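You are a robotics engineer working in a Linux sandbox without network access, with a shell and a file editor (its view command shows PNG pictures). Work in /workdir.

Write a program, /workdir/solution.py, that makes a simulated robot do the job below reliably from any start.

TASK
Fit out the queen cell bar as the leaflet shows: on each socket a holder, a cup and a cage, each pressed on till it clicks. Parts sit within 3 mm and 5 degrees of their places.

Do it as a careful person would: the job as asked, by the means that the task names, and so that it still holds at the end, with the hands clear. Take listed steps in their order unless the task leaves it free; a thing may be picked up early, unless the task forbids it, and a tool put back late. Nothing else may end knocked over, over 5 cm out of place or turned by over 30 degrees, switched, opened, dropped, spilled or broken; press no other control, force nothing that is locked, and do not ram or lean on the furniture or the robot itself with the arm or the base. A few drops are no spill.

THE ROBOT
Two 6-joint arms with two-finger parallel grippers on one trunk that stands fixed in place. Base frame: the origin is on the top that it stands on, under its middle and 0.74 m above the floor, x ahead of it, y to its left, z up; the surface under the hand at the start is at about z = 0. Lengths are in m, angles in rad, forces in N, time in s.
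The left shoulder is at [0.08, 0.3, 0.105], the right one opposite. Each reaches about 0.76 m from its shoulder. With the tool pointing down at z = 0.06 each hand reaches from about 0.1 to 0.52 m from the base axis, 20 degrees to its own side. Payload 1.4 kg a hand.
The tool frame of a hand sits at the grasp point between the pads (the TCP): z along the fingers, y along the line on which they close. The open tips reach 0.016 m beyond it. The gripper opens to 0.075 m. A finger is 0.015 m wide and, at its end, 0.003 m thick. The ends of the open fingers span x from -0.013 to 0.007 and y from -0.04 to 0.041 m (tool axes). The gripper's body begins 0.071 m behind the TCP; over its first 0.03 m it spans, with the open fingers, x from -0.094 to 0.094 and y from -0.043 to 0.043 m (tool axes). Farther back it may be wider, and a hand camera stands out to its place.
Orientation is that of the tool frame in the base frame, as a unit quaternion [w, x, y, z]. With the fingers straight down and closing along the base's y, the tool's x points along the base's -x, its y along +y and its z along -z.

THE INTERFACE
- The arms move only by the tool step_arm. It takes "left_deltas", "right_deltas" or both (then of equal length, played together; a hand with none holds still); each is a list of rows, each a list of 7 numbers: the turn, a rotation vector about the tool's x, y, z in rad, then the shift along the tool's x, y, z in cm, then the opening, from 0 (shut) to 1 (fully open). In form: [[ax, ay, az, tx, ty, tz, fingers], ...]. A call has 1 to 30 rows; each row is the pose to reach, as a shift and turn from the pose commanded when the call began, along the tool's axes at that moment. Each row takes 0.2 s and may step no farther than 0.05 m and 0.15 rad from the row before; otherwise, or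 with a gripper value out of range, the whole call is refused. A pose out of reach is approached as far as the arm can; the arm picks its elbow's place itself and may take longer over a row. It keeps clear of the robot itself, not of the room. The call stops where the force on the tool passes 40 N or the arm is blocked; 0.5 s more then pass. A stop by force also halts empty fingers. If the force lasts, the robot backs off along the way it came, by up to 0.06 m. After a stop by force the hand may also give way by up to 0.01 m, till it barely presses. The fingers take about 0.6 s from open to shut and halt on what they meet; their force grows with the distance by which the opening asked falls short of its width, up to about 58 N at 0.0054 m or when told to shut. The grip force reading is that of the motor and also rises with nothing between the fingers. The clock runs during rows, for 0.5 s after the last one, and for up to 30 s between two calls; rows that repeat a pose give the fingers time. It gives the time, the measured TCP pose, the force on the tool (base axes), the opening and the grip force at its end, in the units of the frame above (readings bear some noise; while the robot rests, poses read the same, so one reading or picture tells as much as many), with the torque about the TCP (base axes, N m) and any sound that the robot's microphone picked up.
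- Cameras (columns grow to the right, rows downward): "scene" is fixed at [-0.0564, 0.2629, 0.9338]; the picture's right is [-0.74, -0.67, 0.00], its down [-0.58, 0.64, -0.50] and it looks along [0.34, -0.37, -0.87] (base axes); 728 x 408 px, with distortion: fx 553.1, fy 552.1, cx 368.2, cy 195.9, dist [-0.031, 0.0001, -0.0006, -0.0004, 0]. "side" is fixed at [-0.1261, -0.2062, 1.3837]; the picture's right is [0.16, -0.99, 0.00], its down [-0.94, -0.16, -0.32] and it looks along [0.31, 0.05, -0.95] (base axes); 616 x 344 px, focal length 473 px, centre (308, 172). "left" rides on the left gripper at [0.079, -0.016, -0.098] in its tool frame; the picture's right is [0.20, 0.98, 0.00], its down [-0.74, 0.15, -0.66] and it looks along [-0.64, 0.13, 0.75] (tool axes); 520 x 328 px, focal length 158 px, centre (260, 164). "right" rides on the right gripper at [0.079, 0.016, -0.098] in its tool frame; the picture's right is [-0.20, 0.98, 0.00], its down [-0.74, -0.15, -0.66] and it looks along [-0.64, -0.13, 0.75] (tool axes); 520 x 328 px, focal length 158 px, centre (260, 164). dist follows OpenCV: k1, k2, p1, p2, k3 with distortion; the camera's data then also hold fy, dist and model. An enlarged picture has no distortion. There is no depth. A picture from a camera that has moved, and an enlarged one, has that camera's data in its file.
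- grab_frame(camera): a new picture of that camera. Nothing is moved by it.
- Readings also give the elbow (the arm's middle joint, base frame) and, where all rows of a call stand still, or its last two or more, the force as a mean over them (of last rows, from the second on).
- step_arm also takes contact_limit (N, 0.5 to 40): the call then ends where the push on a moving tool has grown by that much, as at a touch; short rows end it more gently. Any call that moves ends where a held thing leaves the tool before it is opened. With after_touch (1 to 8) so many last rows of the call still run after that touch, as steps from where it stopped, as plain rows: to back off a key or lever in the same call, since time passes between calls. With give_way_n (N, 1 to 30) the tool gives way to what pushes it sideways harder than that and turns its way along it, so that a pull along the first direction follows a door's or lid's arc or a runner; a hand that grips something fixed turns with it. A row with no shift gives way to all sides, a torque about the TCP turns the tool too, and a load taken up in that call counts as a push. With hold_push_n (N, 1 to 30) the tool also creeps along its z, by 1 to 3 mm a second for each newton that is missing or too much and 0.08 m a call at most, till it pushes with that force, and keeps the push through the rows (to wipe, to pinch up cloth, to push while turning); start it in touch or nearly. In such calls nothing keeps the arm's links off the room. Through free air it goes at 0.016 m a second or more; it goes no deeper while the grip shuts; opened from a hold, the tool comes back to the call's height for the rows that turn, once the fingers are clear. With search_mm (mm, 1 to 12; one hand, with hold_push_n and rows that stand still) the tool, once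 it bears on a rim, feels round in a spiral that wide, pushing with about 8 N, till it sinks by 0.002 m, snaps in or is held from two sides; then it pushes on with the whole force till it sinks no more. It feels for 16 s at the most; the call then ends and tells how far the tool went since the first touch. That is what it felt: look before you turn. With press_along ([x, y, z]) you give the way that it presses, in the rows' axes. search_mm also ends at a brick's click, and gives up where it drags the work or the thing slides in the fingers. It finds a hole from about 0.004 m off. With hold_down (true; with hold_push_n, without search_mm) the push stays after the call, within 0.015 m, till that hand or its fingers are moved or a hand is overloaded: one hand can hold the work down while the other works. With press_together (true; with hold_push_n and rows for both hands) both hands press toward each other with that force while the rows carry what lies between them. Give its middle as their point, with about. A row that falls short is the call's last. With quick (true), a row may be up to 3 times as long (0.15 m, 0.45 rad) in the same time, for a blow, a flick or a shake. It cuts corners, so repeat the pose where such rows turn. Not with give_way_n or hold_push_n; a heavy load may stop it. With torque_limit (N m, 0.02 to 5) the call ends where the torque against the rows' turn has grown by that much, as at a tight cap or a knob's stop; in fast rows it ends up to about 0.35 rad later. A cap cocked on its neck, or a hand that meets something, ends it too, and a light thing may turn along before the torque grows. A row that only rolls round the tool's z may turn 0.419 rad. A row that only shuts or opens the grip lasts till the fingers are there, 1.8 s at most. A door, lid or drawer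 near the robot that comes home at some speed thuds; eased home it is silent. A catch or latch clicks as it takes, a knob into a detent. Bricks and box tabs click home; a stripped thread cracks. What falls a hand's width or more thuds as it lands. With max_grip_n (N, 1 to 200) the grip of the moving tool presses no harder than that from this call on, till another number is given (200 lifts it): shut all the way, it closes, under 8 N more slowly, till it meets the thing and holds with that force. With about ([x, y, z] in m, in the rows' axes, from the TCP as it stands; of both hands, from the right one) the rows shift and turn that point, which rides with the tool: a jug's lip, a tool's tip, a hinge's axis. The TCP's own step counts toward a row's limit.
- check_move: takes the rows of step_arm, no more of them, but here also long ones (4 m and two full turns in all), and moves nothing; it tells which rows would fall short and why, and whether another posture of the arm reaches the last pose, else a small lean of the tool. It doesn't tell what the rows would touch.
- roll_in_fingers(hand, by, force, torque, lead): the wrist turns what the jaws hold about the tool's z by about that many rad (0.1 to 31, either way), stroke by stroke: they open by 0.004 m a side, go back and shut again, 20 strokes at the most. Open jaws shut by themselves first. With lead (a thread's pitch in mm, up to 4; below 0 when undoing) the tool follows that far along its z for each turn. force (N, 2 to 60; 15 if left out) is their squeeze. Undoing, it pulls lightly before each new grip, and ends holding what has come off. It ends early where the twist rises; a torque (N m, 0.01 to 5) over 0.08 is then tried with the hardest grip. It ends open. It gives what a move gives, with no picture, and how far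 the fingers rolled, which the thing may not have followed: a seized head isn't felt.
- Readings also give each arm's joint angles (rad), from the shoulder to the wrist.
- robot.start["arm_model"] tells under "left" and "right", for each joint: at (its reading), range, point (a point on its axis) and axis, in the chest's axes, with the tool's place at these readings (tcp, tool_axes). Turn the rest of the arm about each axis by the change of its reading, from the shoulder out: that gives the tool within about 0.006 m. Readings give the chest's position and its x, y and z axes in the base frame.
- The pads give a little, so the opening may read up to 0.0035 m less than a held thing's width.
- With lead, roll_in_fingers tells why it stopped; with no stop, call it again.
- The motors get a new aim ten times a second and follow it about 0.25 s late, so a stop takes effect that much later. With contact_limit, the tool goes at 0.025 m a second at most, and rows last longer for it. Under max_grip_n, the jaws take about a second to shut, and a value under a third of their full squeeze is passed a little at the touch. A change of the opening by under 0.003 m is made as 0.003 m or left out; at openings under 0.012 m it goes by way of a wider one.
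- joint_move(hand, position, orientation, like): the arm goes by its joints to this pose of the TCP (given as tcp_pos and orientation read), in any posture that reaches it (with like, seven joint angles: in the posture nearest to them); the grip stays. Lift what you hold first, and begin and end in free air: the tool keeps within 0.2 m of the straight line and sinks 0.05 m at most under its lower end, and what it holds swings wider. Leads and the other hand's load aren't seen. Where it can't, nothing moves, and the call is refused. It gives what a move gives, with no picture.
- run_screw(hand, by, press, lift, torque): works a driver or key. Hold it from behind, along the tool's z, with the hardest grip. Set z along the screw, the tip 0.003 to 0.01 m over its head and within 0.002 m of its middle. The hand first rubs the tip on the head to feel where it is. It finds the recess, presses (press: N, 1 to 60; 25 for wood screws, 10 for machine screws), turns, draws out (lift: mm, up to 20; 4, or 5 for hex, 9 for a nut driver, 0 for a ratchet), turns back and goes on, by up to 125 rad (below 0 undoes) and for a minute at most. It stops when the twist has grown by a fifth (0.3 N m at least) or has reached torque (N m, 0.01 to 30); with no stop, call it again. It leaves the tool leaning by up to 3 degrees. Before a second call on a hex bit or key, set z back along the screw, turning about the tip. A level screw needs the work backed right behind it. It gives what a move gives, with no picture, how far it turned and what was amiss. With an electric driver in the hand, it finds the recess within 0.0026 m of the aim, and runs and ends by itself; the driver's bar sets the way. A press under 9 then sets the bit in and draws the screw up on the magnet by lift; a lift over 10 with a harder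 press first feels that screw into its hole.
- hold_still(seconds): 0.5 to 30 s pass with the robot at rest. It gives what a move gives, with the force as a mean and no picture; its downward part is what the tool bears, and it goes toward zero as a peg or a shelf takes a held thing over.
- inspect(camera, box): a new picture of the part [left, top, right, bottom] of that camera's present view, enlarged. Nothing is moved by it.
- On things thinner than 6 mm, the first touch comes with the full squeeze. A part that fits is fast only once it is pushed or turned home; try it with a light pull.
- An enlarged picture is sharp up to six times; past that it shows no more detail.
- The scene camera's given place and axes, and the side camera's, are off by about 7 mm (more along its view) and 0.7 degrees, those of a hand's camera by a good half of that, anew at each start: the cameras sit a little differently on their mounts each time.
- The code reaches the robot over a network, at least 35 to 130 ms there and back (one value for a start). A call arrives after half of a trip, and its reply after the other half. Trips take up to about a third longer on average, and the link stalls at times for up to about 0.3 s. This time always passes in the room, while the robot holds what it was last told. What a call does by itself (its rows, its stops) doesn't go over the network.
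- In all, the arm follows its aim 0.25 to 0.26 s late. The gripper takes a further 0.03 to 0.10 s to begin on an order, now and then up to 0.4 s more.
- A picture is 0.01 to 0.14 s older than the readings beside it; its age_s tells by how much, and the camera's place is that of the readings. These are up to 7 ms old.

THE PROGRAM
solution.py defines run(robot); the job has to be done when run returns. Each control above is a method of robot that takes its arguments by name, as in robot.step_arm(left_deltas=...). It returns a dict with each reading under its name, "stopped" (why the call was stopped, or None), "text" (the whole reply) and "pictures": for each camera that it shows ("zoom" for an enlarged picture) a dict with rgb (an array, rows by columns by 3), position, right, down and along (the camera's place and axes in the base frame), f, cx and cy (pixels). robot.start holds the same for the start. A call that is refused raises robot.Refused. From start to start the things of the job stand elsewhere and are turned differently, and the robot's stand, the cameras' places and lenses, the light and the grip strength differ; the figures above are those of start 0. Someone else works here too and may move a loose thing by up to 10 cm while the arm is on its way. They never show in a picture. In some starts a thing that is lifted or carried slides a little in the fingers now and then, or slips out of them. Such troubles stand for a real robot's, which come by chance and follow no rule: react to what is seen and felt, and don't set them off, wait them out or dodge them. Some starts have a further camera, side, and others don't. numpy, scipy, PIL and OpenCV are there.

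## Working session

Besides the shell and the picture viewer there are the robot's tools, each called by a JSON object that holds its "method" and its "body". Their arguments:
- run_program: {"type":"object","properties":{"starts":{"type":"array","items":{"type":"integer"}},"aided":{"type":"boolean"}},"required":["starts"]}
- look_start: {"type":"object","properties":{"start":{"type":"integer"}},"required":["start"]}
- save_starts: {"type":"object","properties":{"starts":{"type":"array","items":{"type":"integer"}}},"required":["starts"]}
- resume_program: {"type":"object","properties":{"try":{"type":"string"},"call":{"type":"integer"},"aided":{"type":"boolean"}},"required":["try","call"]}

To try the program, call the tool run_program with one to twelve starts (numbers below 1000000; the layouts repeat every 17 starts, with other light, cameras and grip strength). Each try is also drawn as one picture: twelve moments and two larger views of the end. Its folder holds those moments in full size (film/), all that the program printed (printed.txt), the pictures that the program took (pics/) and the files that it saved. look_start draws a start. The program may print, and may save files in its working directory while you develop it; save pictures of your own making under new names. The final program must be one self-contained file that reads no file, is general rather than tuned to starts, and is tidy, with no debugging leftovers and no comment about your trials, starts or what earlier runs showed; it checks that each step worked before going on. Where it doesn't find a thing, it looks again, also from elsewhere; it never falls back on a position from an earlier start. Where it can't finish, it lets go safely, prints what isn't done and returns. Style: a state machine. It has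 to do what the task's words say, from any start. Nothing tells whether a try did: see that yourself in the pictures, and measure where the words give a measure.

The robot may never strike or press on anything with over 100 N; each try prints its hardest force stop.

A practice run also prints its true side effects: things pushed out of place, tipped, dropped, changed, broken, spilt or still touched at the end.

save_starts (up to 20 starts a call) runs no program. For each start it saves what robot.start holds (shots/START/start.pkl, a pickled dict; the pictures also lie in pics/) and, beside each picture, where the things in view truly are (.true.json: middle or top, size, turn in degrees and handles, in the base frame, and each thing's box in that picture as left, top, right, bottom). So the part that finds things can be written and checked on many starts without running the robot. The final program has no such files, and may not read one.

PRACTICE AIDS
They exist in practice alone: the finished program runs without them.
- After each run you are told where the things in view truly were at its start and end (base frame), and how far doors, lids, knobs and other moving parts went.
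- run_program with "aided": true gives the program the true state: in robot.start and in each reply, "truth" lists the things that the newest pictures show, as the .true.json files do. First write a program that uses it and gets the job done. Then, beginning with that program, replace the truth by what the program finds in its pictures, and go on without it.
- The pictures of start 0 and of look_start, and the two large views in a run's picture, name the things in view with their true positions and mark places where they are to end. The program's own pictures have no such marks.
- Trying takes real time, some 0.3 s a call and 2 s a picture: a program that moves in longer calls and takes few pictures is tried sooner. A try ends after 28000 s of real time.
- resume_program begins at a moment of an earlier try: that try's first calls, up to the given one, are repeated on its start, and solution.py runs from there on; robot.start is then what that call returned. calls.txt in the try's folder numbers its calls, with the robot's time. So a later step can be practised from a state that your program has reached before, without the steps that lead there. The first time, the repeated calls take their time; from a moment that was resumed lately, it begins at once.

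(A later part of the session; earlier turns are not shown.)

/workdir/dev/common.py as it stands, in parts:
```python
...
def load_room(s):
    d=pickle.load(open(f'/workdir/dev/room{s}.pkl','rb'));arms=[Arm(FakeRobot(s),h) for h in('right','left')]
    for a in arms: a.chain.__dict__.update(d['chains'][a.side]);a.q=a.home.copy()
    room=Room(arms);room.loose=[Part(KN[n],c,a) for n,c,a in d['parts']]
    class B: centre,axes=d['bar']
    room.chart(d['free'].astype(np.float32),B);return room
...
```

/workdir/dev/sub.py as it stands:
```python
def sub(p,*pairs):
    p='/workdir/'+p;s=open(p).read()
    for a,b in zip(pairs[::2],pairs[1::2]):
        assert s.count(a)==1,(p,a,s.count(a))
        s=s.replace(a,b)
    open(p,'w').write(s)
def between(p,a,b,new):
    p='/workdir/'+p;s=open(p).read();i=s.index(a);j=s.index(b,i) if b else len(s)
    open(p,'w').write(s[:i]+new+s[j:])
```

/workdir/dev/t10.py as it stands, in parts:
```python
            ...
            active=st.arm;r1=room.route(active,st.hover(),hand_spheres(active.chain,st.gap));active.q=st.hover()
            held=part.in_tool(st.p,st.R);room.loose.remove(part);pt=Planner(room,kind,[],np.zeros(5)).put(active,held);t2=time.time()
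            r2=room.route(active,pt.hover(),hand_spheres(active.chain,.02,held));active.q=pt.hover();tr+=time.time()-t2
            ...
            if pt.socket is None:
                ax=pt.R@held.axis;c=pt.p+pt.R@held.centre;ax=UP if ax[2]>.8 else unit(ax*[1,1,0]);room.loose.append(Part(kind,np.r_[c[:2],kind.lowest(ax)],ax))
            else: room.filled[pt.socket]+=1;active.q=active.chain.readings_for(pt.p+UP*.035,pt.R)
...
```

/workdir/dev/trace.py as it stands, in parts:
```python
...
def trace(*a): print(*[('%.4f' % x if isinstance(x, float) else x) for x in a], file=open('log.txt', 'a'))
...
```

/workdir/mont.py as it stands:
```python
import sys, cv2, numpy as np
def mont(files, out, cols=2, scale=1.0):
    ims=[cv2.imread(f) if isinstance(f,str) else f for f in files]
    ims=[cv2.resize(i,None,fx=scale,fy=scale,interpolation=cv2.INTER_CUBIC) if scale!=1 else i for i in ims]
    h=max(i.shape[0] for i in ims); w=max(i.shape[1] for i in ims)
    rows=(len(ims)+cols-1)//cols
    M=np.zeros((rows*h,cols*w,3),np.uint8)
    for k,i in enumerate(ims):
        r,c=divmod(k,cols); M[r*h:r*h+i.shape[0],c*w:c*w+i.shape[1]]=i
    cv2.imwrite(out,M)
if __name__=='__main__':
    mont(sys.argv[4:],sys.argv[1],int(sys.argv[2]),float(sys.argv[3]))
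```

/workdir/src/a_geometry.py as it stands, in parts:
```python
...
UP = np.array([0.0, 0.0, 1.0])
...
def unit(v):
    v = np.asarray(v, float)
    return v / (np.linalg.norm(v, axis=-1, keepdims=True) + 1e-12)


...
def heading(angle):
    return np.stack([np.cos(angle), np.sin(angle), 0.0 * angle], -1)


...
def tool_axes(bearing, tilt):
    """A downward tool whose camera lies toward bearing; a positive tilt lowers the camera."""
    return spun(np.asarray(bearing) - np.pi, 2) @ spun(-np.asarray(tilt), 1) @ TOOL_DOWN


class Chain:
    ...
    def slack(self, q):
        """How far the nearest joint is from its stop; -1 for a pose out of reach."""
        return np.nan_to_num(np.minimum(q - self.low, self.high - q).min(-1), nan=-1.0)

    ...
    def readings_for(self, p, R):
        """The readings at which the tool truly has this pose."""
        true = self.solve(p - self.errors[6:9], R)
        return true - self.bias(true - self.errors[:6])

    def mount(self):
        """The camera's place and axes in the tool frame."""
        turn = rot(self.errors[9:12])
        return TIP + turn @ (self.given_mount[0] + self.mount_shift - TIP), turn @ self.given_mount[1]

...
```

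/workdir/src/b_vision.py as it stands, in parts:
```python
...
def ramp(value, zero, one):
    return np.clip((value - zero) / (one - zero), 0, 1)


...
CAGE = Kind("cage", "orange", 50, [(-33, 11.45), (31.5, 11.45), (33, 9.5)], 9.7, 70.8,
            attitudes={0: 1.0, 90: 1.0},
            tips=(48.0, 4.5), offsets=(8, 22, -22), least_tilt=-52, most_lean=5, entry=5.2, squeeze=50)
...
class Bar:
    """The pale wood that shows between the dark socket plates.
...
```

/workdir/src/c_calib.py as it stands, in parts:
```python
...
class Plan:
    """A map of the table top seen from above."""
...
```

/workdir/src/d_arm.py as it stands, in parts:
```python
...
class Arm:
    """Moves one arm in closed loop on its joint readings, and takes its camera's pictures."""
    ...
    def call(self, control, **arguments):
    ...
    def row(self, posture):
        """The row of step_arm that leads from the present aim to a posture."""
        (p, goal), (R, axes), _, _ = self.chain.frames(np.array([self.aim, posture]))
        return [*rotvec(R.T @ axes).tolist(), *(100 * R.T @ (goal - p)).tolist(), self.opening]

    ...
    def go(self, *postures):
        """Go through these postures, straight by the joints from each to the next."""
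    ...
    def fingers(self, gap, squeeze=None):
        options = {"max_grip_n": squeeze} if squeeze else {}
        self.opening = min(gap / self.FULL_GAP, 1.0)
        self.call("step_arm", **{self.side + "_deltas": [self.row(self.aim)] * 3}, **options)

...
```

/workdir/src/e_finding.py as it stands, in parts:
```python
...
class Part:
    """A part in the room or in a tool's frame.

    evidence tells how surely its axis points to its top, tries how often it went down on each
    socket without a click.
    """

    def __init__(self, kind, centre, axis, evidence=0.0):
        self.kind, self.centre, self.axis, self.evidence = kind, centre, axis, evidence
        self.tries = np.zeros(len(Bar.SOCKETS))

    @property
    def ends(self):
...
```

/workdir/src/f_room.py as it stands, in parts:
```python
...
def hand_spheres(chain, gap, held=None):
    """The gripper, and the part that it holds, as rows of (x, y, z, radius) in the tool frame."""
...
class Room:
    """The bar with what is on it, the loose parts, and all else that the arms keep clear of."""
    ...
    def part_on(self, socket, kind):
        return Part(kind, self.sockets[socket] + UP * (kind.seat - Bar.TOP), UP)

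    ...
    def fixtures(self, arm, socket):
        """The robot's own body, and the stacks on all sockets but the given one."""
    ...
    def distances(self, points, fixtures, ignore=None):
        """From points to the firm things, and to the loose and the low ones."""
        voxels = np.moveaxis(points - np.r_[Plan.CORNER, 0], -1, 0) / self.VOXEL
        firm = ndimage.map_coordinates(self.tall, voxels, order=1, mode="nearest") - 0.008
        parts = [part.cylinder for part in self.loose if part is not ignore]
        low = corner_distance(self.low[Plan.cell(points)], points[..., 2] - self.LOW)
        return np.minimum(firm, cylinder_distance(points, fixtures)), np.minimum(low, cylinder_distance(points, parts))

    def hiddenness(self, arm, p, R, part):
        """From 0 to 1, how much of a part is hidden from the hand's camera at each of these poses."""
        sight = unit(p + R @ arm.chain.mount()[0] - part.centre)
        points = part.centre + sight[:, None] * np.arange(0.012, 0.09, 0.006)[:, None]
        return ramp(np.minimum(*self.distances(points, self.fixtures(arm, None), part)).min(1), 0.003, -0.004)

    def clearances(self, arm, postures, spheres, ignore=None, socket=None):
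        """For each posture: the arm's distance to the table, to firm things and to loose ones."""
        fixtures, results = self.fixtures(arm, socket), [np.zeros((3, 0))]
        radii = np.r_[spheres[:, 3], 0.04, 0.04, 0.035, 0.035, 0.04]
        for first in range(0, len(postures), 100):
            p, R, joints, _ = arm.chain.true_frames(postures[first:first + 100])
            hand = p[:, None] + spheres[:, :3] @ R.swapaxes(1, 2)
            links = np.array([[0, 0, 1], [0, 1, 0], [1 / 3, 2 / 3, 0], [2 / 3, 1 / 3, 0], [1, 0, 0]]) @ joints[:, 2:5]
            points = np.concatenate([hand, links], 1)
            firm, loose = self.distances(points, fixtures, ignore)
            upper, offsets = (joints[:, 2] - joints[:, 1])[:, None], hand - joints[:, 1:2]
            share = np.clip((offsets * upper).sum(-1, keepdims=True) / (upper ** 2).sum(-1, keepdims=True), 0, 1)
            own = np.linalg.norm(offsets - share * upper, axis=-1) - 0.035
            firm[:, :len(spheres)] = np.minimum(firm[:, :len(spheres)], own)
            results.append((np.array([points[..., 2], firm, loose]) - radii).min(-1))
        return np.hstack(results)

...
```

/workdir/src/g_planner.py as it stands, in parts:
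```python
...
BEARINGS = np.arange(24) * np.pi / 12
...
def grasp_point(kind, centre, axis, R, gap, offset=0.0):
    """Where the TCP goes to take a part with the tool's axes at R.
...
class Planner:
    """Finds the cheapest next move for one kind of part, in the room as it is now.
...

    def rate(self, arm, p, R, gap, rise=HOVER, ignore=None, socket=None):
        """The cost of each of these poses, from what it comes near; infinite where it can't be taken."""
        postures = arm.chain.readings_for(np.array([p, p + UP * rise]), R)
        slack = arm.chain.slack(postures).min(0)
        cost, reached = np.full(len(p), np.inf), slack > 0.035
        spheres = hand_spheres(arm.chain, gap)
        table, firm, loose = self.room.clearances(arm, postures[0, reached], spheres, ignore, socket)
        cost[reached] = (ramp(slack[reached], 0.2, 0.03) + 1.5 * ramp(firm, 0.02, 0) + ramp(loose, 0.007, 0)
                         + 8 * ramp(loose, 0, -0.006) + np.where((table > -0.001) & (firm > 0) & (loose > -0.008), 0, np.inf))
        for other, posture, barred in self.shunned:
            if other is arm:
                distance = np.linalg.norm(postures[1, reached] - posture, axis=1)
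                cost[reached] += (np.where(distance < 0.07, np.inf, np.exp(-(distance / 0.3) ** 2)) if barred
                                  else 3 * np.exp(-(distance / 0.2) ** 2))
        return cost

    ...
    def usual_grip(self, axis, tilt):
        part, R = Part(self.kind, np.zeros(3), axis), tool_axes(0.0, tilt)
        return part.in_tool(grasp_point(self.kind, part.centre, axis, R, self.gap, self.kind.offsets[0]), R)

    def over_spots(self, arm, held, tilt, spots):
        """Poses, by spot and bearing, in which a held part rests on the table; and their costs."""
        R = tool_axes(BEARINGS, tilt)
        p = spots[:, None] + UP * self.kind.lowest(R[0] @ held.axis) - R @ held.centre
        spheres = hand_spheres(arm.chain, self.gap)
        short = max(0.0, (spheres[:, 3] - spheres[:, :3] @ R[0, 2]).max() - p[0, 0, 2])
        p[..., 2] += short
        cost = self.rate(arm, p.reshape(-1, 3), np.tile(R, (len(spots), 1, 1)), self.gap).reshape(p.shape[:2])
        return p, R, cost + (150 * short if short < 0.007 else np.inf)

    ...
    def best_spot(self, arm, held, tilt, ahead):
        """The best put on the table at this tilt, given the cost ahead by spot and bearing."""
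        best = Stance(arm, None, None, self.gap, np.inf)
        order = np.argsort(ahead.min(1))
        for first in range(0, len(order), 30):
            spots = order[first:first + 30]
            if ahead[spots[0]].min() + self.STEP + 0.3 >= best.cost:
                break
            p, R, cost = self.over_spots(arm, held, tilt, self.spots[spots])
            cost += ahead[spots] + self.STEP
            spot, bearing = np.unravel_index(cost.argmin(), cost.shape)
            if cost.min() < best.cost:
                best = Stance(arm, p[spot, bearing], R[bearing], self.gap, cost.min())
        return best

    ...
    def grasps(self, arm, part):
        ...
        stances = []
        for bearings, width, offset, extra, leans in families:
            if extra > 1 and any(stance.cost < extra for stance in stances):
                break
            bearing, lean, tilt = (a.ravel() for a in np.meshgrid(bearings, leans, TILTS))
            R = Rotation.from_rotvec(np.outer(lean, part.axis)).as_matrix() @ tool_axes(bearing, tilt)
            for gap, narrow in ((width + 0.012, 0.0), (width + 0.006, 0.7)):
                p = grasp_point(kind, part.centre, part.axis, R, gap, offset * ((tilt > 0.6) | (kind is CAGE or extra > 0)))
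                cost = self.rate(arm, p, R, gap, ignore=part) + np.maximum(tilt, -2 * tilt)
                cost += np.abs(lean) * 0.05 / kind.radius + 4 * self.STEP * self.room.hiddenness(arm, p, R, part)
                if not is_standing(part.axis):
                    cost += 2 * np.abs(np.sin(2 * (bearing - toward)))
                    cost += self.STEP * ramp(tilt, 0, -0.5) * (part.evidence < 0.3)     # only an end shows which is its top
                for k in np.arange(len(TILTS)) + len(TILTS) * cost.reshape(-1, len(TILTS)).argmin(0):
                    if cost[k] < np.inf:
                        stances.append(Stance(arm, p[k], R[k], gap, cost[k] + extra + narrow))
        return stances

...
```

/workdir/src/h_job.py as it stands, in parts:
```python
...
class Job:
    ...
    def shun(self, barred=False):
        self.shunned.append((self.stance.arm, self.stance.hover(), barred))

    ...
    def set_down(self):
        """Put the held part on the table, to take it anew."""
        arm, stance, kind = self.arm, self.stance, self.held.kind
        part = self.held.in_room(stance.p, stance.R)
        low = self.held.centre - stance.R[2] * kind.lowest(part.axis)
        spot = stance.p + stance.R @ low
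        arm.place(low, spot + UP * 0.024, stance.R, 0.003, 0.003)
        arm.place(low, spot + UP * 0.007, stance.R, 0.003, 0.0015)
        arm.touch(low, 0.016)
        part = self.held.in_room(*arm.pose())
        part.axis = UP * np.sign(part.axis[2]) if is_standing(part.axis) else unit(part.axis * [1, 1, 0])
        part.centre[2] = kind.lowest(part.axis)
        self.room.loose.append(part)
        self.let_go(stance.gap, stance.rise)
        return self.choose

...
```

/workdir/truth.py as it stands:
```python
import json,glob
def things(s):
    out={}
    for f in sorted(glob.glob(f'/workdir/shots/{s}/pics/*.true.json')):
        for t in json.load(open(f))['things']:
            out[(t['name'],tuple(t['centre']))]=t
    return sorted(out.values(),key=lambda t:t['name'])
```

```bash
cd /workdir/dev; sed -i 's/held=part.in_tool(st.p,st.R);room/held=part.in_tool(st.p,st.R).between_pads();room/; s/room.loose.append(Part(kind,np.r_\[c\[:2\],kind.lowest(ax)\],ax))/room.loose.append(Part(kind,np.r_[c[:2],kind.lowest(ax)],ax,1.))/' t10.py; sed -i 's/room.loose=\[Part(KN\[n\],c,a) for/room.loose=[Part(KN[n],c,a,1.) for/' common.py; (python3 t10.py 3 0 7 15 & python3 t10.py 1 4 11 14; wait) 2>&1 | cut -c1-220
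```

```text
  cup r p[ 295. -172.   21.] b220 t-14 l18 g18 c7.4 sNone -> r p[ 166. -162.   21.] b270 t-18 l0 g24 c7.7 sNone 3 3 t0.7 0.6 0.2
  cage r p[ 302. -263.   19.] b107 t-0 l-10 g29 c3.2 sNone -> r p[172. -39.  22.] b255 t6 l0 g35 c7.3 sNone 3 3 t1.1 1.0 0.2
1 ops 31 [3 3 3 3 3] t 30 route 3
  holder r p[430.  60.  20.] b345 t-15 l0 g36 c1.3 sNone -> r p[ 222. -239.   46.] b180 t-15 l0 g36 c2.2 s3 1 3 t0.3 0.0 0.1
  cup r p[ 239. -428.   21.] b225 t41 l-18 g24 c3.5 sNone -> r p[ 184. -434.   21.] b45 t-38 l0 g24 c3.7 sNone 3 3 t0.7 0.2 0.2
  cup r p[ 239. -428.   21.] b225 t41 l-18 g24 c3.5 sNone -> r p[ 184. -434.   21.] b45 t-38 l0 g24 c3.8 sNone 3 3 t0.6 0.2 0.2
4 ops 31 [3 3 3 3 3] t 31 route 5
  cage r p[ 394. -151.   20.] b301 t44 l0 g35 c3.4 sNone -> r p[ 334. -238.   62.] b90 t-48 l0 g35 c3.3 sNone 1 1 t1.6 0.7 0.0
11 ops 30 [3 3 3 2 3] t 28 route 3
14 ops 31 [3 3 3 3 3] t 20 route 1
  holder r p[343.   7.  19.] b315 t-15 l0 g36 c0.8 sNone -> r p[ 136. -344.   46.] b105 t-15 l0 g36 c3.8 s4 1 3 t0.7 0.6 0.1
  holder r p[219. 137.  20.] b0 t-15 l0 g36 c1.0 sNone -> r p[ 137. -286.   46.] b150 t-14 l0 g36 c3.8 s3 3 3 t0.6 0.6 0.1
  cup r p[ 250. -144.   24.] b105 t-0 l0 g24 c0.7 sNone -> r p[ 135. -342.   62.] b105 t-0 l0 g24 c2.1 s4 1 1 t0.1 0.1 0.0
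  cup r p[ 224. -282.   25.] b225 t-15 l0 g24 c0.6 sNone -> r p[ 138. -287.   63.] b150 t-15 l0 g24 c4.3 s3 1 3 t1.0 0.5 0.2
  cage r p[ 222. -172.   64.] b105 t-0 l0 g35 c0.0 sNone -> r p[ 136. -229.  102.] b180 t-0 l0 g35 c2.3 s2 3 3 t0.3 0.1 0.1
  cage r p[ 222. -172.   64.] b105 t-0 l0 g35 c0.0 sNone -> r p[ 135. -342.  102.] b120 t-0 l0 g35 c3.9 s4 3 3 t0.5 0.4 0.1
3 NO PLAN cage [(array([ 193.41, -383.64,   12.78]), array([-0.51, -0.86, -0.08]))] [3 3 3 2 3]
3 ops 29 [3 3 3 2 3] t 39 route 2
0 ops 30 [3 3 3 3 3] t 21 route 2
7 ops 60 [2 2 2 2 1] t 67 route 1
15 ops 34 [3 3 3 3 3] t 32 route 2
```

```bash
cd /workdir/dev; python3 t10.py 7 -v 2>&1 | sed -n '6,24p' | cut -c1-150 | sed 's/  */ /g'; python3 - <<'EOF'
from common import *
for s in (7,11,3):
    r=load_room(s);print(s,Counter(p.kind.name for p in r.loose),r.sockets[[0,-1]]*1e3,[a.chain.base*1e3 for a in r.arms])
EOF
```

```text
 cup l p[344. 522. 18.] b273 t44 l0 g24 c1.3 sNone -> l p[309. 286. 20.] b255 t-38 l0 g24 c3.5 sNone 3 3 t0.8 0.5 0.1
 cup l p[306. 276. 24.] b75 t-0 l0 g24 c0.0 sNone -> l p[239. 279. 62.] b180 t-0 l0 g24 c0.0 s0 3 3 t0.2 0.1 0.0
 cup l p[292. 164. 17.] b184 t-0 l0 g24 c0.2 sNone -> l p[306. 164. 17.] b75 t2 l0 g24 c7.5 sNone 1 1 t0.7 0.5 0.0
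 cup l p[309. 174. 17.] b75 t44 l0 g24 c0.8 sNone -> l p[309. 230. 20.] b255 t-38 l0 g24 c3.6 sNone 3 3 t0.5 0.3 0.0
 cup l p[306. 220. 24.] b60 t-0 l0 g24 c0.0 sNone -> l p[238. 223. 62.] b180 t-0 l0 g24 c0.0 s1 3 3 t0.1 0.1 0.0
 cup l p[306. 101. 17.] b238 t-0 l0 g24 c0.2 sNone -> l p[166. 107. 17.] b90 t-2 l0 g24 c7.5 sNone 1 3 t0.6 0.5 0.0
 cup l p[166. 119. 17.] b90 t44 l0 g24 c0.8 sNone -> l p[311. 201. 20.] b240 t-38 l0 g24 c3.6 sNone 1 3 t0.5 0.4 0.1
 cup l p[306. 192. 24.] b75 t-0 l0 g24 c0.0 sNone -> l p[238. 167. 62.] b180 t-0 l0 g24 c0.0 s2 3 3 t0.2 0.1 0.1
 cup l p[433. 204. 16.] b206 t-0 l0 g24 c0.2 sNone -> l p[306. 108. 17.] b255 t-0 l0 g24 c7.6 sNone 1 1 t0.6 0.5 0.0
 cup l p[309. 118. 17.] b75 t44 l0 g24 c0.8 sNone -> l p[311. 201. 20.] b240 t-38 l0 g24 c3.6 sNone 3 3 t0.4 0.3 0.0
 cup l p[306. 192. 24.] b75 t-0 l0 g24 c0.0 sNone -> l p[238. 111. 62.] b180 t-0 l0 g24 c0.0 s3 3 3 t0.1 0.0 0.0
 cup l p[268. 551. 17.] b233 t-0 l0 g24 c0.4 sNone -> l p[166. 80. 17.] b60 t-0 l0 g24 c7.6 sNone 1 3 t0.5 0.4 0.1
 cup l p[166. 80. 17.] b60 t-0 l0 g24 c0.0 sNone -> l p[166. 80. 17.] b60 t-0 l0 g24 c7.6 sNone 1 1 t0.4 0.4 0.0
 cup l p[166. 80. 17.] b60 t-0 l0 g24 c0.0 sNone -> l p[166. 80. 17.] b60 t-0 l0 g24 c7.6 sNone 1 1 t0.4 0.4 0.0
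 cup l p[166. 80. 17.] b60 t-0 l0 g24 c0.0 sNone -> l p[166. 80. 17.] b60 t-0 l0 g24 c7.6 sNone 1 1 t0.5 0.4 0.0
 cup l p[166. 80. 17.] b60 t-0 l0 g24 c0.0 sNone -> l p[166. 80. 17.] b60 t-0 l0 g24 c7.6 sNone 1 1 t0.4 0.4 0.0
 cup l p[166. 80. 17.] b60 t-0 l0 g24 c0.0 sNone -> l p[166. 80. 17.] b60 t-0 l0 g24 c7.6 sNone 1 1 t0.4 0.4 0.0
 cup l p[166. 80. 17.] b60 t-0 l0 g24 c0.0 sNone -> l p[166. 80. 17.] b60 t-0 l0 g24 c7.6 sNone 1 1 t0.4 0.4 0.0
 cup l p[166. 80. 17.] b60 t-0 l0 g24 c0.0 sNone -> l p[166. 80. 17.] b60 t-0 l0 g24 c7.6 sNone 1 1 t0.4 0.4 0.0
7 Counter({'cage': 5, 'holder': 5, 'cup': 5}) [[238.02 279.14  24.  ]
 [236.73  55.15  24.  ]] [array([  59.8, -299.9,    0. ]), array([ 59.8, 300.1,   0. ])]
11 Counter({'holder': 5, 'cup': 5, 'cage': 4}) [[ 234.32 -113.8    24.  ]
 [ 236.51 -337.78   24.  ]] [array([  60. , -300.1,    0. ]), array([ 60. , 299.9,   0. ])]
3 Counter({'cage': 5, 'holder': 5, 'cup': 5}) [[ 135.91 -117.17   24.  ]
 [ 134.83 -341.17   24.  ]] [array([  60.1, -300. ,    0. ]), array([ 60.1, 300. ,   0. ])]
```

```bash
cd /workdir/dev; python3 - <<'EOF'
from sub import *
between('src/f_room.py','    def hiddenness','    def clearances','''    def hiddenness(self, arm, eyes, targets, ignore):
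        """From 0 to 1, how much of a part at each target is hidden from each eye."""
        points = targets[:, None] + unit(eyes - targets)[:, None] * np.arange(0.012, 0.09, 0.007)[:, None]
        return ramp(np.minimum(*self.distances(points, self.fixtures(arm, None), ignore)).min(1), 0.003, -0.004)

''')
sub('src/g_planner.py','''ignore=None, socket=None):
        """The cost of each of these poses, from what it comes near; infinite where it can't be taken."""
''','''ignore=None, socket=None, watched=None):
        """The cost of each of these poses, from what it comes near and how well the watched point shows.

        It is infinite where the pose can't be taken.
        """
''','''        for other, posture, barred in self.shunned:''','''        if watched is not None:
            reached = cost < np.inf
            eyes, targets = np.broadcast_arrays(p + R @ arm.chain.mount()[0], watched)
            cost[reached] += 4 * self.STEP * self.room.hiddenness(arm, eyes[reached], targets[reached], ignore)
        for other, posture, barred in self.shunned:''',
'''    def over_spots(self, arm, held, tilt, spots):
        """Poses, by spot and bearing, in which a held part rests on the table; and their costs."""''',
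'''    def over_spots(self, arm, held, tilt, spots, picking=True):
        """Poses, by spot and bearing, in which a held part rests on the table; and their costs."""''',
'''        cost = self.rate(arm, p.reshape(-1, 3), np.tile(R, (len(spots), 1, 1)), self.gap).reshape(p.shape[:2])
''','''        watched = (p + R @ held.centre).reshape(-1, 3) if picking else None
        cost = self.rate(arm, p.reshape(-1, 3), np.tile(R, (len(spots), 1, 1)), self.gap, watched=watched).reshape(p.shape[:2])
''',"self.over_spots(arm, held, tilt, self.spots[spots])","self.over_spots(arm, held, tilt, self.spots[spots], picking=False)",
'''ignore=part) + np.maximum(tilt, -2 * tilt)
                cost += np.abs(lean) * 0.05 / kind.radius + 4 * self.STEP * self.room.hiddenness(arm, p, R, part)
''','''ignore=part, watched=part.centre)
                cost += np.maximum(tilt, -2 * tilt) + np.abs(lean) * 0.05 / kind.radius
''')
sub('src/e_finding.py','''    evidence tells how surely its axis points to its top, tries how often it went down on each
    socket without a click.''','''    evidence tells how surely its axis points to its top, tries how often it went down on each
    socket without a click, moves how often it was set down on the table.''','''        self.tries = np.zeros(len(Bar.SOCKETS))''','''        self.tries, self.moves = np.zeros(len(Bar.SOCKETS)), 0''')
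sub('src/h_job.py','''        self.room.loose.append(part)
        self.let_go''','''        part.moves += 1
        if part.moves > 3:
            self.shun()
        self.room.loose.append(part)
        self.let_go''')
EOF
python3 t10.py 7 | cut -c1-200
cat > t52.py <<'EOF'
from common import *
room=load_room(3);room.loose=[]
for others in (2,3):
  for s in (2,3,4):
    room.filled[:]=others;room.filled[s]=2
    for tips in (.048,.035,.02):
        CAGE.tips[0]=tips;P=Planner(room,CAGE,[],np.zeros(5));row=[]
        for arm in room.arms[:1]:
            for t in np.radians([-38,-28,-20,-15,-8,0,15,30,44]):
                h=P.usual_grip(UP,t);R=tool_axes(BEARINGS,t);p=room.part_on(s,CAGE).centre-R@h.centre
                c=P.rate(arm,p,R,P.gap,.03,socket=s);row.append('%4.1f/%3d'%(c.min(),c.argmin()*15) if c.min()<99 else '   -    ')
        print(others,s,tips,' '.join(row))
room.filled[:]=2;arm=room.arms[0];CAGE.tips[0]=.048;P=Planner(room,CAGE,[],np.zeros(5))
for t in np.radians([-28,-15,0]):
    h=P.usual_grip(UP,t);R=tool_axes(BEARINGS,t);p=room.part_on(3,CAGE).centre-R@h.centre
    q=arm.chain.readings_for(np.array([p,p+UP*.03]),R);cl=room.clearances(arm,q[0],hand_spheres(arm.chain,P.gap),None,3)
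    print(np.degrees(t));print(np.c_[np.arange(24)*15,arm.chain.slack(q).T,cl[1]*1e3,q[0]][5:20:2])
print(arm.chain.low,arm.chain.high)
EOF
python3 t52.py
```

```text
  cage l p[293.  24.  20.] b75 t44 l0 g29 c3.2 sNone -> l p[331. 286.  62.] b285 t-47 l0 g35 c3.4 sNone 3 3 t0.9 0.4 0.1
7 ops 32 [3 3 3 3 3] t 20 route 2
2 2 0.048    -        -        -        -      0.9/195  0.7/195  0.5/195  1.4/195    -    
2 2 0.035    -        -        -      0.8/195  0.6/195  0.4/195  0.9/270  1.8/195    -    
2 2 0.02  1.1/150  0.8/165  0.6/165  0.5/180  0.3/180  0.4/180  1.0/180    -        -    
2 3 0.048    -        -        -        -        -        -        -        -        -    
2 3 0.035    -        -        -        -        -        -        -        -        -    
2 3 0.02    -        -      2.3/150    -        -        -        -        -        -    
2 4 0.048    -        -        -        -        -      1.8/120  1.8/120    -        -    
2 4 0.035    -        -        -        -      2.0/105  1.8/120  1.8/120    -        -    
2 4 0.02    -      1.6/105  1.4/105  1.5/105  1.6/105  1.8/120    -        -        -    
3 2 0.048    -        -        -        -      1.0/180  0.7/195  0.5/195  1.4/195    -    
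3 2 0.035    -        -        -      1.0/180  0.9/180  0.7/180  0.9/270  1.8/195    -    
3 2 0.02  2.2/330  1.0/180  1.0/180  0.9/180  0.9/180  0.7/180  1.0/180    -        -    
3 3 0.048    -        -        -        -        -        -        -        -        -    
3 3 0.035    -        -        -        -        -        -        -        -        -    
3 3 0.02    -        -      2.3/150    -        -        -        -        -        -    
3 4 0.048    -        -        -        -        -      1.8/120  1.8/120    -        -    
3 4 0.035    -        -        -        -      2.0/105  1.8/120  1.8/120    -        -    
3 4 0.02    -      1.6/105  1.4/105  1.5/105  1.6/105  1.8/120    -        -        -    
-28.0
[[ 75.    -0.03  -0.16 -19.1   -1.27  -0.53   2.48   1.57   1.31   0.49]
 [105.     0.02  -0.11  -6.75  -0.83  -0.37   2.4    1.51   1.34   0.41]
 [135.     0.04  -0.09  -5.5   -0.45  -0.25   2.32   1.5    1.41   0.28]
 [165.     0.04  -0.09  -2.68  -0.1   -0.18   2.27   1.5    1.48   0.13]
 [195.     0.04  -0.09 -13.89   0.25  -0.16   2.25   1.5    1.57  -0.03]
 [225.     0.04  -0.09 -18.08   0.59  -0.19   2.27   1.5    1.65  -0.19]
 [255.     0.04  -0.09  -8.96   0.95  -0.27   2.33   1.5    1.73  -0.34]
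 [285.     0.02  -0.11  -7.58   1.33  -0.39   2.41   1.52   1.79  -0.47]]
-14.999999999999998
[[ 75.    -0.04  -0.14 -17.36  -1.05  -0.73   2.44   1.57   1.38   0.74]
 [105.     0.03  -0.08  -6.4   -0.69  -0.59   2.39   1.5    1.41   0.59]
 [135.     0.07  -0.05  -7.03  -0.37  -0.48   2.34   1.47   1.46   0.39]
 [165.     0.08  -0.04  -1.77  -0.06  -0.41   2.31   1.46   1.51   0.18]
 [195.     0.08  -0.04 -18.68   0.24  -0.39   2.29   1.45   1.57  -0.03]
 [225.     0.08  -0.04 -19.59   0.55  -0.42   2.31   1.46   1.62  -0.25]
 [255.     0.06  -0.06  -7.25   0.86  -0.49   2.35   1.47   1.68  -0.46]
 [285.     0.03  -0.09  -7.3    1.18  -0.61   2.4    1.51   1.72  -0.65]]
0.0
[[ 75.    -0.03  -0.12 -17.89  -0.51  -0.88   2.41   1.57   1.56   1.31]
 [105.     0.04  -0.05 -10.12  -0.37  -0.79   2.39   1.49   1.56   0.93]
 [135.     0.1   -0.01 -10.81  -0.18  -0.72   2.37   1.44   1.56   0.59]
 [165.     0.12   0.02  -2.86   0.02  -0.67   2.35   1.41   1.56   0.27]
 [195.     0.13   0.03 -25.68   0.24  -0.66   2.35   1.4    1.56  -0.04]
 [225.     0.12   0.02 -18.32   0.45  -0.68   2.36   1.41   1.56  -0.35]
 [255.     0.09  -0.01 -11.12   0.65  -0.73   2.37   1.45   1.56  -0.67]
 [285.     0.03  -0.06 -10.37   0.83  -0.8    2.39   1.5    1.56  -1.01]]
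[-2.58 -1.54  0.45 -1.54  0.03 -2.06] [3.02 2.06 3.05 1.54 3.11 2.06]
```

```bash
cd /workdir/dev; cat > t52.py <<'EOF'
from common import *
room=load_room(3);room.loose=[];arm=room.arms[0]
room.filled[:]=3;room.filled[3]=2
for tips in (.008,.012,.016,.02,.025):
    CAGE.tips[0]=tips;P=Planner(room,CAGE,[],np.zeros(5));row=[]
    for t in np.radians([-28,-21,-15,-8,0]):
        h=P.usual_grip(UP,t);R=tool_axes(BEARINGS,t);p=room.part_on(3,CAGE).centre-R@h.centre
        c=P.rate(arm,p,R,P.gap,.03,socket=3);k=c.argmin()
        q=arm.chain.readings_for(np.array([p[k],p[k]+UP*.03]),R[k]);cl=room.clearances(arm,q,hand_spheres(arm.chain,P.gap),None,3)[1]
        row.append('%4.1f/%3d s%.2f c%4.1f %4.1f'%(c.min(),k*15,arm.chain.slack(q).min(),*(cl*1e3)) if c.min()<99 else ' '*25)
    print(tips,' | '.join(row))
EOF
python3 t52.py; grep -n "PLAN.*s3$\|barred\|REFUS" /workdir/runs/0*_start3/log.txt | cut -c1-220 | tail
```

```text
0.008                           |  2.1/150 s0.10 c 0.0 -2.8 |  1.9/150 s0.12 c 1.0 -4.2 |                           |                          
0.012                           |  2.1/150 s0.08 c 0.8 -3.9 |                           |                           |                          
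0.016  2.3/150 s0.05 c 0.8 -4.4 |  2.1/150 s0.07 c 2.8 -4.9 |                           |                           |                          
0.02                           |  2.3/150 s0.05 c 1.6 -5.6 |                           |                           |                          
0.025                           |                           |                           |                           |                          grep: /workdir/runs/0*_start3/log.txt: No such file or directory
```

```bash
cd /workdir; cat build.py; cat > exp/e60.py <<'EOF'
def run(robot):
    arm=Arm(robot,'right');arm.go(arm.home)
    room=Room([arm,Arm(robot,'left')]);room.sockets=np.array([[.135,-.23-.056*(k-2),.024] for k in range(5)]);room.filled[:]=2
    for tips in (.012,.03,.048):
        for t in (-21,-15,0,15):
            row=[]
            for b in range(105,211,15):
                R=tool_axes(np.radians(b),np.radians(t));c=room.part_on(3,CAGE).centre
                CAGE.tips[0]=tips;p=grasp_point(CAGE,c,UP,R,.035);s=''
                for h in (0,.025):
                    q=arm.chain.readings_for(p+UP*h,R)
                    if arm.chain.slack(q)<0.02: s+='j';continue
                    text=arm.call("check_move",right_deltas=[arm.row(q)])["text"]
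                    s+='B' if "robot's body" in text else '+' if 'short' not in text else '?'
                    if s[-1]=='?' or (b,t,h)==(150,0,0): trace(tips,t,b,h,text[:300])
                row.append(s)
            trace('ROW',tips,t,' '.join(row))
EOF
python3 build.py exp/e60.py
```

```text
import glob,sys,re
src=''.join(open(f).read() for f in sorted(glob.glob('/workdir/src/*.py')))
args=sys.argv[1:]
if '--final' in args:
    src=''.join(l for l in src.splitlines(True) if not l.rstrip().endswith('# DEV'))
else:
    src+=open('/workdir/dev/trace.py').read()
    for a in args:
        src+=('\nRESUME=%r\n'%a) if a.endswith('.pkl') else open(a).read()
open('/workdir/solution.py','w').write(src)
compile(src,'solution.py','exec')
```

{"method": "run_program", "body": {"starts": [3]}}

```text
start 3: the program ran to its end; ended at 13 s after 155 calls; force stops 0; side effects: none; picture: runs/022_start3/film.png
truly, at the start (base frame, m): cup holder middle [0.245, -0.131, 0.008], turned -51.0 degrees; queen cell cup middle [0.267, 0.168, 0.006], turned -71.0 degrees; cell cage middle [0.32, -0.283, 0.012], turned 78.0 degrees; cup holder middle [0.098, 0.095, 0.008], turned 142.0 degrees; queen cell cup middle [0.324, 0.047, 0.006], turned -163.0 degrees; cell cage middle [0.239, -0.062, 0.012], turned -91.0 degrees; cup holder middle [0.345, 0.005, 0.008], turned 62.0 degrees; queen cell cup middle [0.283, 0.001, 0.006], turned 133.0 degrees; cell cage middle [0.195, -0.383, 0.011], turned -32.0 degrees; cup holder middle [0.221, 0.136, 0.008], turned 175.0 degrees; queen cell cup middle [0.334, -0.364, 0.006], turned -117.0 degrees; cell cage middle [0.119, -0.488, 0.012], turned 138.0 degrees; cup holder middle [0.271, -0.177, 0.008], turned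 -172.0 degrees; queen cell cup middle [0.323, 0.169, 0.006], turned -37.0 degrees; cell cage middle [0.12, -0.586, 0.012], turned 168.0 degrees; enamel mug middle [0.56, 0.27, 0.04], turned -60.0 degrees
truly, at the end (base frame, m): cup holder middle [0.245, -0.131, 0.008], turned -51.0 degrees; queen cell cup middle [0.267, 0.168, 0.006], turned -71.0 degrees; cell cage middle [0.32, -0.283, 0.012], turned 78.0 degrees; cup holder middle [0.098, 0.095, 0.008], turned 142.0 degrees; queen cell cup middle [0.324, 0.047, 0.006], turned -163.0 degrees; cell cage middle [0.239, -0.062, 0.012], turned -91.0 degrees; cup holder middle [0.345, 0.005, 0.008], turned 62.0 degrees; queen cell cup middle [0.283, 0.001, 0.006], turned 133.0 degrees; cell cage middle [0.195, -0.383, 0.011], turned -32.0 degrees; cup holder middle [0.221, 0.136, 0.008], turned 175.0 degrees; queen cell cup middle [0.334, -0.364, 0.006], turned -117.0 degrees; cell cage middle [0.119, -0.488, 0.012], turned 138.0 degrees; cup holder middle [0.271, -0.177, 0.008], turned -172.0 degrees; queen cell cup middle [0.323, 0.169, 0.006], turned -37.0 degrees; cell cage middle [0.12, -0.586, 0.012], turned 168.0 degrees; enamel mug middle [0.56, 0.27, 0.04], turned -60.0 degrees
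```

```bash
cd /workdir; grep ROW runs/022_start3/log.txt; grep -v ROW runs/022_start3/log.txt | cut -c1-330 | head -6
```

```text
ROW 0.0120 -21 BB BB BB +B ++ B+ BB BB
ROW 0.0120 -15 BB BB BB BB ++ B+ BB BB
ROW 0.0120 0 BB BB BB BB ++ BB BB BB
ROW 0.0120 15 Bj BB BB BB BB BB BB BB
ROW 0.0300 -21 Bj Bj Bj Bj +j +j Bj Bj
ROW 0.0300 -15 Bj Bj BB BB +B ++ BB BB
ROW 0.0300 0 Bj BB BB BB +B B+ BB BB
ROW 0.0300 15 Bj Bj BB BB BB B+ BB BB
ROW 0.0480 -21 jj Bj Bj Bj Bj +j Bj Bj
ROW 0.0480 -15 Bj Bj Bj Bj Bj +j Bj Bj
ROW 0.0480 0 Bj Bj Bj Bj B+ ++ B+ B+
ROW 0.0480 15 jj Bj Bj BB B+ ++ BB B+
0.0120 0 150 0 right hand would fall short: row 1 (row 1: the arm would meet the robot's body; short by 0.015 m and 0.052 rad; no clear posture reaches the last pose from here)
0.0300 0 150 0 right hand would fall short: row 1 (row 1: the arm would meet the robot's body; short by 0.014 m and 0.052 rad; no clear posture reaches the last pose from here)
0.0480 0 150 0 right hand would fall short: row 1 (row 1: the arm would meet the robot's body; short by 0.014 m and 0.052 rad; no clear posture reaches the last pose from here)
```

```bash
cd /workdir; cat > exp/e61.py <<'EOF'
def run(robot):
    arm=Arm(robot,'right');arm.go(arm.home);arm.fingers(.035)
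    room=Room([arm,Arm(robot,'left')]);room.sockets=np.full((5,3),5.);room.tall=np.ones((2,2,2));room.low=np.ones(Plan.SHAPE)
    rng=np.random.default_rng(int(abs(arm.q[0])*1e6));N=40000
    r=rng.uniform(.05,.2,N);a=rng.uniform(-2.2,2.2,N)
    p=arm.chain.base+heading(a)*r[:,None]+UP*rng.uniform(.02,.15,(N,1))
    R=tool_axes(rng.uniform(0,2*np.pi,N),np.radians(np.where(rng.random(N)<.5,rng.normal(0,10,N),rng.uniform(-45,45,N))))
    q=arm.chain.readings_for(p,R);q=q[arm.chain.slack(q)>.03]
    c=room.clearances(arm,q,hand_spheres(arm.chain,.035))
    q=q[(c[0]>0.004)&(c[1]>-.03)&(c[1]<.02)][:900];out=[]
    for x in q:
        try: out.append((x,arm.call("check_move",right_deltas=[arm.row(x)])["text"]))
        except Refusal: pass
    pickle.dump((robot.start,out),open('self.pkl','wb'))
EOF
python3 build.py exp/e61.py; sed -n '/^class Chain/,/^def finger_back/p' src/a_geometry.py
```

```text
class Chain:
    """One arm's kinematics, and the model of where it truly is at given readings.

    The arm turns about the vertical, pitches at shoulder, elbow and wrist, then leans and rolls
    the tool. Its links are complex numbers (outward + i * upward) in the plane of the arm.
    Joint angles and poses may come as stacks.
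    """

    JOINTS = [0, 1, 3, 4, 5, 6]
    GIVE = np.radians([0.0, 0.06, 0.1, 0.35, 0.45, 0.0])     # rad per N m of gravity load
    PLAY = np.radians([0.09, 0.04, 0.04, 0.08, 0.08, 0.06])  # half the backlash
    # Errors: joint offsets, shift of the base, turn of the camera about the fingertips, give.
    SPREAD = np.r_[0.015, 0.03, 0.04, 0.04, 0.04, 0.04, [0.012] * 3, [0.007] * 3,
                   1e-6, 0.0007, 0.001, 0.003, 0.003, 1e-6]

    def __init__(self, model, chest, picture):
        at, axes = np.array(model["at"])[self.JOINTS], np.array(model["axis"])[self.JOINTS]
        points, tcp = np.array(model["point"])[self.JOINTS] + chest, np.array(model["tcp"]) + chest
        self.low, self.high = np.array(model["range"])[self.JOINTS].T
        self.low[2] = 0.45                   # the elbow stays bent
        self.base = points[0] * [1, 1, 0]
        self.sign = np.sign(axes[0, 2])      # the left arm is the right one's mirror image
        wrist = points[5] + axes[5] * (axes[5] @ (points[4] - points[5]))
        corners = np.vstack([points[1:4], wrist]) - self.base
        corners = corners @ heading(self.sign * at[0]) + 1j * corners[:, 2]
        self.shoulder, self.links = corners[0], np.diff(corners) * np.exp(1j * np.cumsum(at[1:4]))
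        self.offset = np.zeros(3)
        tool = self.frames(at)[1]
        self.offset = tool.T @ (tcp - wrist)
        self.errors = np.zeros(len(self.SPREAD))
        place, camera = camera_of(picture)
        self.given_mount = (tool.T @ (place - tcp), tool.T @ camera)
        self.mount_shift = np.zeros(3)

    def frames(self, q):
        """TCP, tool axes, and the place and axis of each joint."""
        pitches = np.cumsum(q[..., 1:4], -1)
        corners = self.shoulder + np.cumsum(self.links * np.exp(-1j * pitches), -1)
        corners = np.concatenate([0 * corners[..., :1], 0 * corners[..., :1] + self.shoulder,
                                  corners, corners[..., 2:]], -1)
        places = self.base + heading(self.sign * q[..., :1]) * corners.real[..., None] + UP * corners.imag[..., None]
        pitched = spun(self.sign * q[..., 0], 2) @ spun(pitches[..., 2] - np.pi, 1)
        R = pitched @ spun(self.sign * (np.pi / 2 - q[..., 4]), 0) @ spun(-self.sign * q[..., 5], 2) @ TOOL_DOWN
        across = pitched[..., 1]
        axes = np.stack([0 * across + self.sign * UP, across, across, across,
                         -self.sign * pitched[..., 0], self.sign * R[..., 2]], -2)
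        return places[..., 5, :] + R @ self.offset, R, places, axes

    def solve(self, p, R):
        """Joint angles that give a pose; NaN where it is too far."""
        wrist = p - R @ self.offset - self.base
        turn = np.arctan2(wrist[..., 1], wrist[..., 0])
        M = spun(-turn, 2) @ R @ TOOL_DOWN
        pitch = np.arctan2(M[..., 0, 2], M[..., 2, 2]) + np.pi
        upper, fore, hand = self.links
        span = (np.hypot(wrist[..., 0], wrist[..., 1]) + 1j * wrist[..., 2]
                - self.shoulder - hand * np.exp(-1j * pitch))
        cosine = (np.abs(span) ** 2 - abs(upper) ** 2 - abs(fore) ** 2) / (2 * abs(upper * fore))
        elbow = np.arccos(np.where(np.abs(cosine) <= 1, cosine, np.nan)) + np.angle(fore / upper)
        shoulder = np.angle((upper + fore * np.exp(-1j * elbow)) * np.conj(span))
        return np.stack([self.sign * turn, shoulder, elbow, wrapped(pitch - shoulder - elbow),
                         np.pi / 2 + self.sign * np.arcsin(np.clip(M[..., 1, 2], -1, 1)),
                         -self.sign * np.arctan2(M[..., 1, 0], M[..., 1, 1])], -1)

    def slack(self, q):
        """How far the nearest joint is from its stop; -1 for a pose out of reach."""
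        return np.nan_to_num(np.minimum(q - self.low, self.high - q).min(-1), nan=-1.0)

    def jacobian(self, q, point):
        """Motion and turn of a point of the room, carried by the tool, for each joint."""
        _, _, places, axes = self.frames(q + self.bias(q))
        return np.vstack([np.cross(axes, point - self.errors[6:9] - places).T, axes.T])

    def gravity_load(self, q):
        _, R, P, axes = self.frames(q)
        masses = [(1, 1.4, (P[..., 1, :] + P[..., 2, :]) / 2), (2, 1.0, (P[..., 2, :] + P[..., 3, :]) / 2),
                  (3, 0.8, P[..., 4, :]), (5, 0.7, P[..., 5, :] + 0.075 * R[..., 2])]
        load = np.zeros(q.shape)
        for last, mass, centre in masses:
            arm = centre[..., None, :] - P
            load -= 9.8 * mass * (np.arange(6) <= last) * (axes[..., 0] * arm[..., 1] - axes[..., 1] * arm[..., 0])
        return load

    def bias(self, q, lag=0.0):
        """True joint angles less the readings; lag is the way each joint last moved."""
        return self.errors[:6] + (self.GIVE + self.errors[12:]) * self.gravity_load(q) - self.PLAY * lag

    def true_frames(self, q, lag=0.0):
        p, R, places, axes = self.frames(q + self.bias(q, lag))
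        return p + self.errors[6:9], R, places + self.errors[6:9], axes

    def pose(self, q, lag=0.0):
        return self.true_frames(q, lag)[:2]

    def readings_for(self, p, R):
        """The readings at which the tool truly has this pose."""
        true = self.solve(p - self.errors[6:9], R)
        return true - self.bias(true - self.errors[:6])

    def mount(self):
        """The camera's place and axes in the tool frame."""
        turn = rot(self.errors[9:12])
        return TIP + turn @ (self.given_mount[0] + self.mount_shift - TIP), turn @ self.given_mount[1]

    def readings_of(self, picture, near):
        """The joint readings behind a picture's camera data, which has more digits."""
        place, axes = camera_of(picture)
        R = axes @ self.given_mount[1].T
        q = self.solve(place - R @ self.given_mount[0], R)
        return q if np.abs(q - near).max() < 0.02 else near


def camera_of(picture):
    axes = np.column_stack([picture["right"], picture["down"], picture["along"]])
    return np.array(picture["position"], float), Rotation.from_matrix(axes).as_matrix()


# The gripper, in the tool frame. The pads meet in the plane y = 0.
TIP = np.array([0.007, 0.0, 0.016])


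def finger_back(z):
```

{"method": "run_program", "body": {"starts": [3,0]}}

```text
start 3: the program ran to its end; ended at 65 s after 903 calls; force stops 0; side effects: none; picture: runs/023_start3/film.png
truly, at the start (base frame, m): cup holder middle [0.245, -0.131, 0.008], turned -51.0 degrees; queen cell cup middle [0.267, 0.168, 0.006], turned -71.0 degrees; cell cage middle [0.32, -0.283, 0.012], turned 78.0 degrees; cup holder middle [0.098, 0.095, 0.008], turned 142.0 degrees; queen cell cup middle [0.324, 0.047, 0.006], turned -163.0 degrees; cell cage middle [0.239, -0.062, 0.012], turned -91.0 degrees; cup holder middle [0.345, 0.005, 0.008], turned 62.0 degrees; queen cell cup middle [0.283, 0.001, 0.006], turned 133.0 degrees; cell cage middle [0.195, -0.383, 0.011], turned -32.0 degrees; cup holder middle [0.221, 0.136, 0.008], turned 175.0 degrees; queen cell cup middle [0.334, -0.364, 0.006], turned -117.0 degrees; cell cage middle [0.119, -0.488, 0.012], turned 138.0 degrees; cup holder middle [0.271, -0.177, 0.008], turned -172.0 degrees; queen cell cup middle [0.323, 0.169, 0.006], turned -37.0 degrees; cell cage middle [0.12, -0.586, 0.012], turned 168.0 degrees; enamel mug middle [0.56, 0.27, 0.04], turned -60.0 degrees
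truly, at the end (base frame, m): cup holder middle [0.245, -0.131, 0.008], turned -51.0 degrees; queen cell cup middle [0.267, 0.168, 0.006], turned -71.0 degrees; cell cage middle [0.32, -0.283, 0.012], turned 78.0 degrees; cup holder middle [0.098, 0.095, 0.008], turned 142.0 degrees; queen cell cup middle [0.324, 0.047, 0.006], turned -163.0 degrees; cell cage middle [0.239, -0.062, 0.012], turned -91.0 degrees; cup holder middle [0.345, 0.005, 0.008], turned 62.0 degrees; queen cell cup middle [0.283, 0.001, 0.006], turned 133.0 degrees; cell cage middle [0.195, -0.383, 0.011], turned -32.0 degrees; cup holder middle [0.221, 0.136, 0.008], turned 175.0 degrees; queen cell cup middle [0.334, -0.364, 0.006], turned -117.0 degrees; cell cage middle [0.119, -0.488, 0.012], turned 138.0 degrees; cup holder middle [0.271, -0.177, 0.008], turned -172.0 degrees; queen cell cup middle [0.323, 0.169, 0.006], turned -37.0 degrees; cell cage middle [0.12, -0.586, 0.012], turned 168.0 degrees; enamel mug middle [0.56, 0.27, 0.04], turned -60.0 degrees

start 0: the program ran to its end; ended at 141 s after 903 calls; force stops 0; side effects: none; picture: runs/023_start0/film.png
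truly, at the start (base frame, m): cup holder middle [0.316, -0.032, 0.008], turned -165.0 degrees; queen cell cup middle [0.212, 0.136, 0.006], turned 10.0 degrees; cell cage middle [0.324, 0.038, 0.012], turned 161.0 degrees; cup holder middle [0.432, -0.169, 0.008], turned 177.0 degrees; queen cell cup middle [0.26, 0.051, 0.006], turned -66.0 degrees; cell cage middle [0.207, -0.55, 0.012], turned -149.0 degrees; cup holder middle [0.367, 0.173, 0.008], turned -149.0 degrees; queen cell cup middle [0.462, -0.306, 0.006], turned -175.0 degrees; cell cage middle [0.319, -0.215, 0.012], turned 107.0 degrees; cup holder middle [0.465, 0.058, 0.008], turned -5.0 degrees; queen cell cup middle [0.397, 0.068, 0.006], turned 55.0 degrees; cell cage middle [0.429, -0.091, 0.012], turned 141.0 degrees; cup holder middle [0.548, 0.096, 0.008], turned 151.0 degrees; queen cell cup middle [0.406, -0.282, 0.006], turned -50.0 degrees; cell cage middle [0.429, -0.427, 0.012], turned -33.0 degrees; leaflet middle [0.612, -0.244, 0.133], turned -97.0 degrees
truly, at the end (base frame, m): cup holder middle [0.316, -0.032, 0.008], turned -165.0 degrees; queen cell cup middle [0.212, 0.136, 0.006], turned 10.0 degrees; cell cage middle [0.324, 0.038, 0.012], turned 161.0 degrees; cup holder middle [0.432, -0.169, 0.008], turned 177.0 degrees; queen cell cup middle [0.26, 0.051, 0.006], turned -66.0 degrees; cell cage middle [0.207, -0.55, 0.012], turned -149.0 degrees; cup holder middle [0.367, 0.173, 0.008], turned -149.0 degrees; queen cell cup middle [0.462, -0.306, 0.006], turned -175.0 degrees; cell cage middle [0.319, -0.215, 0.012], turned 107.0 degrees; cup holder middle [0.465, 0.058, 0.008], turned -5.0 degrees; queen cell cup middle [0.397, 0.068, 0.006], turned 55.0 degrees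; cell cage middle [0.429, -0.091, 0.012], turned 141.0 degrees; cup holder middle [0.548, 0.096, 0.008], turned 151.0 degrees; queen cell cup middle [0.406, -0.282, 0.006], turned -50.0 degrees; cell cage middle [0.429, -0.427, 0.012], turned -33.0 degrees; cell bar middle [0.235, -0.18, 0.024], turned -90.0 degrees
```

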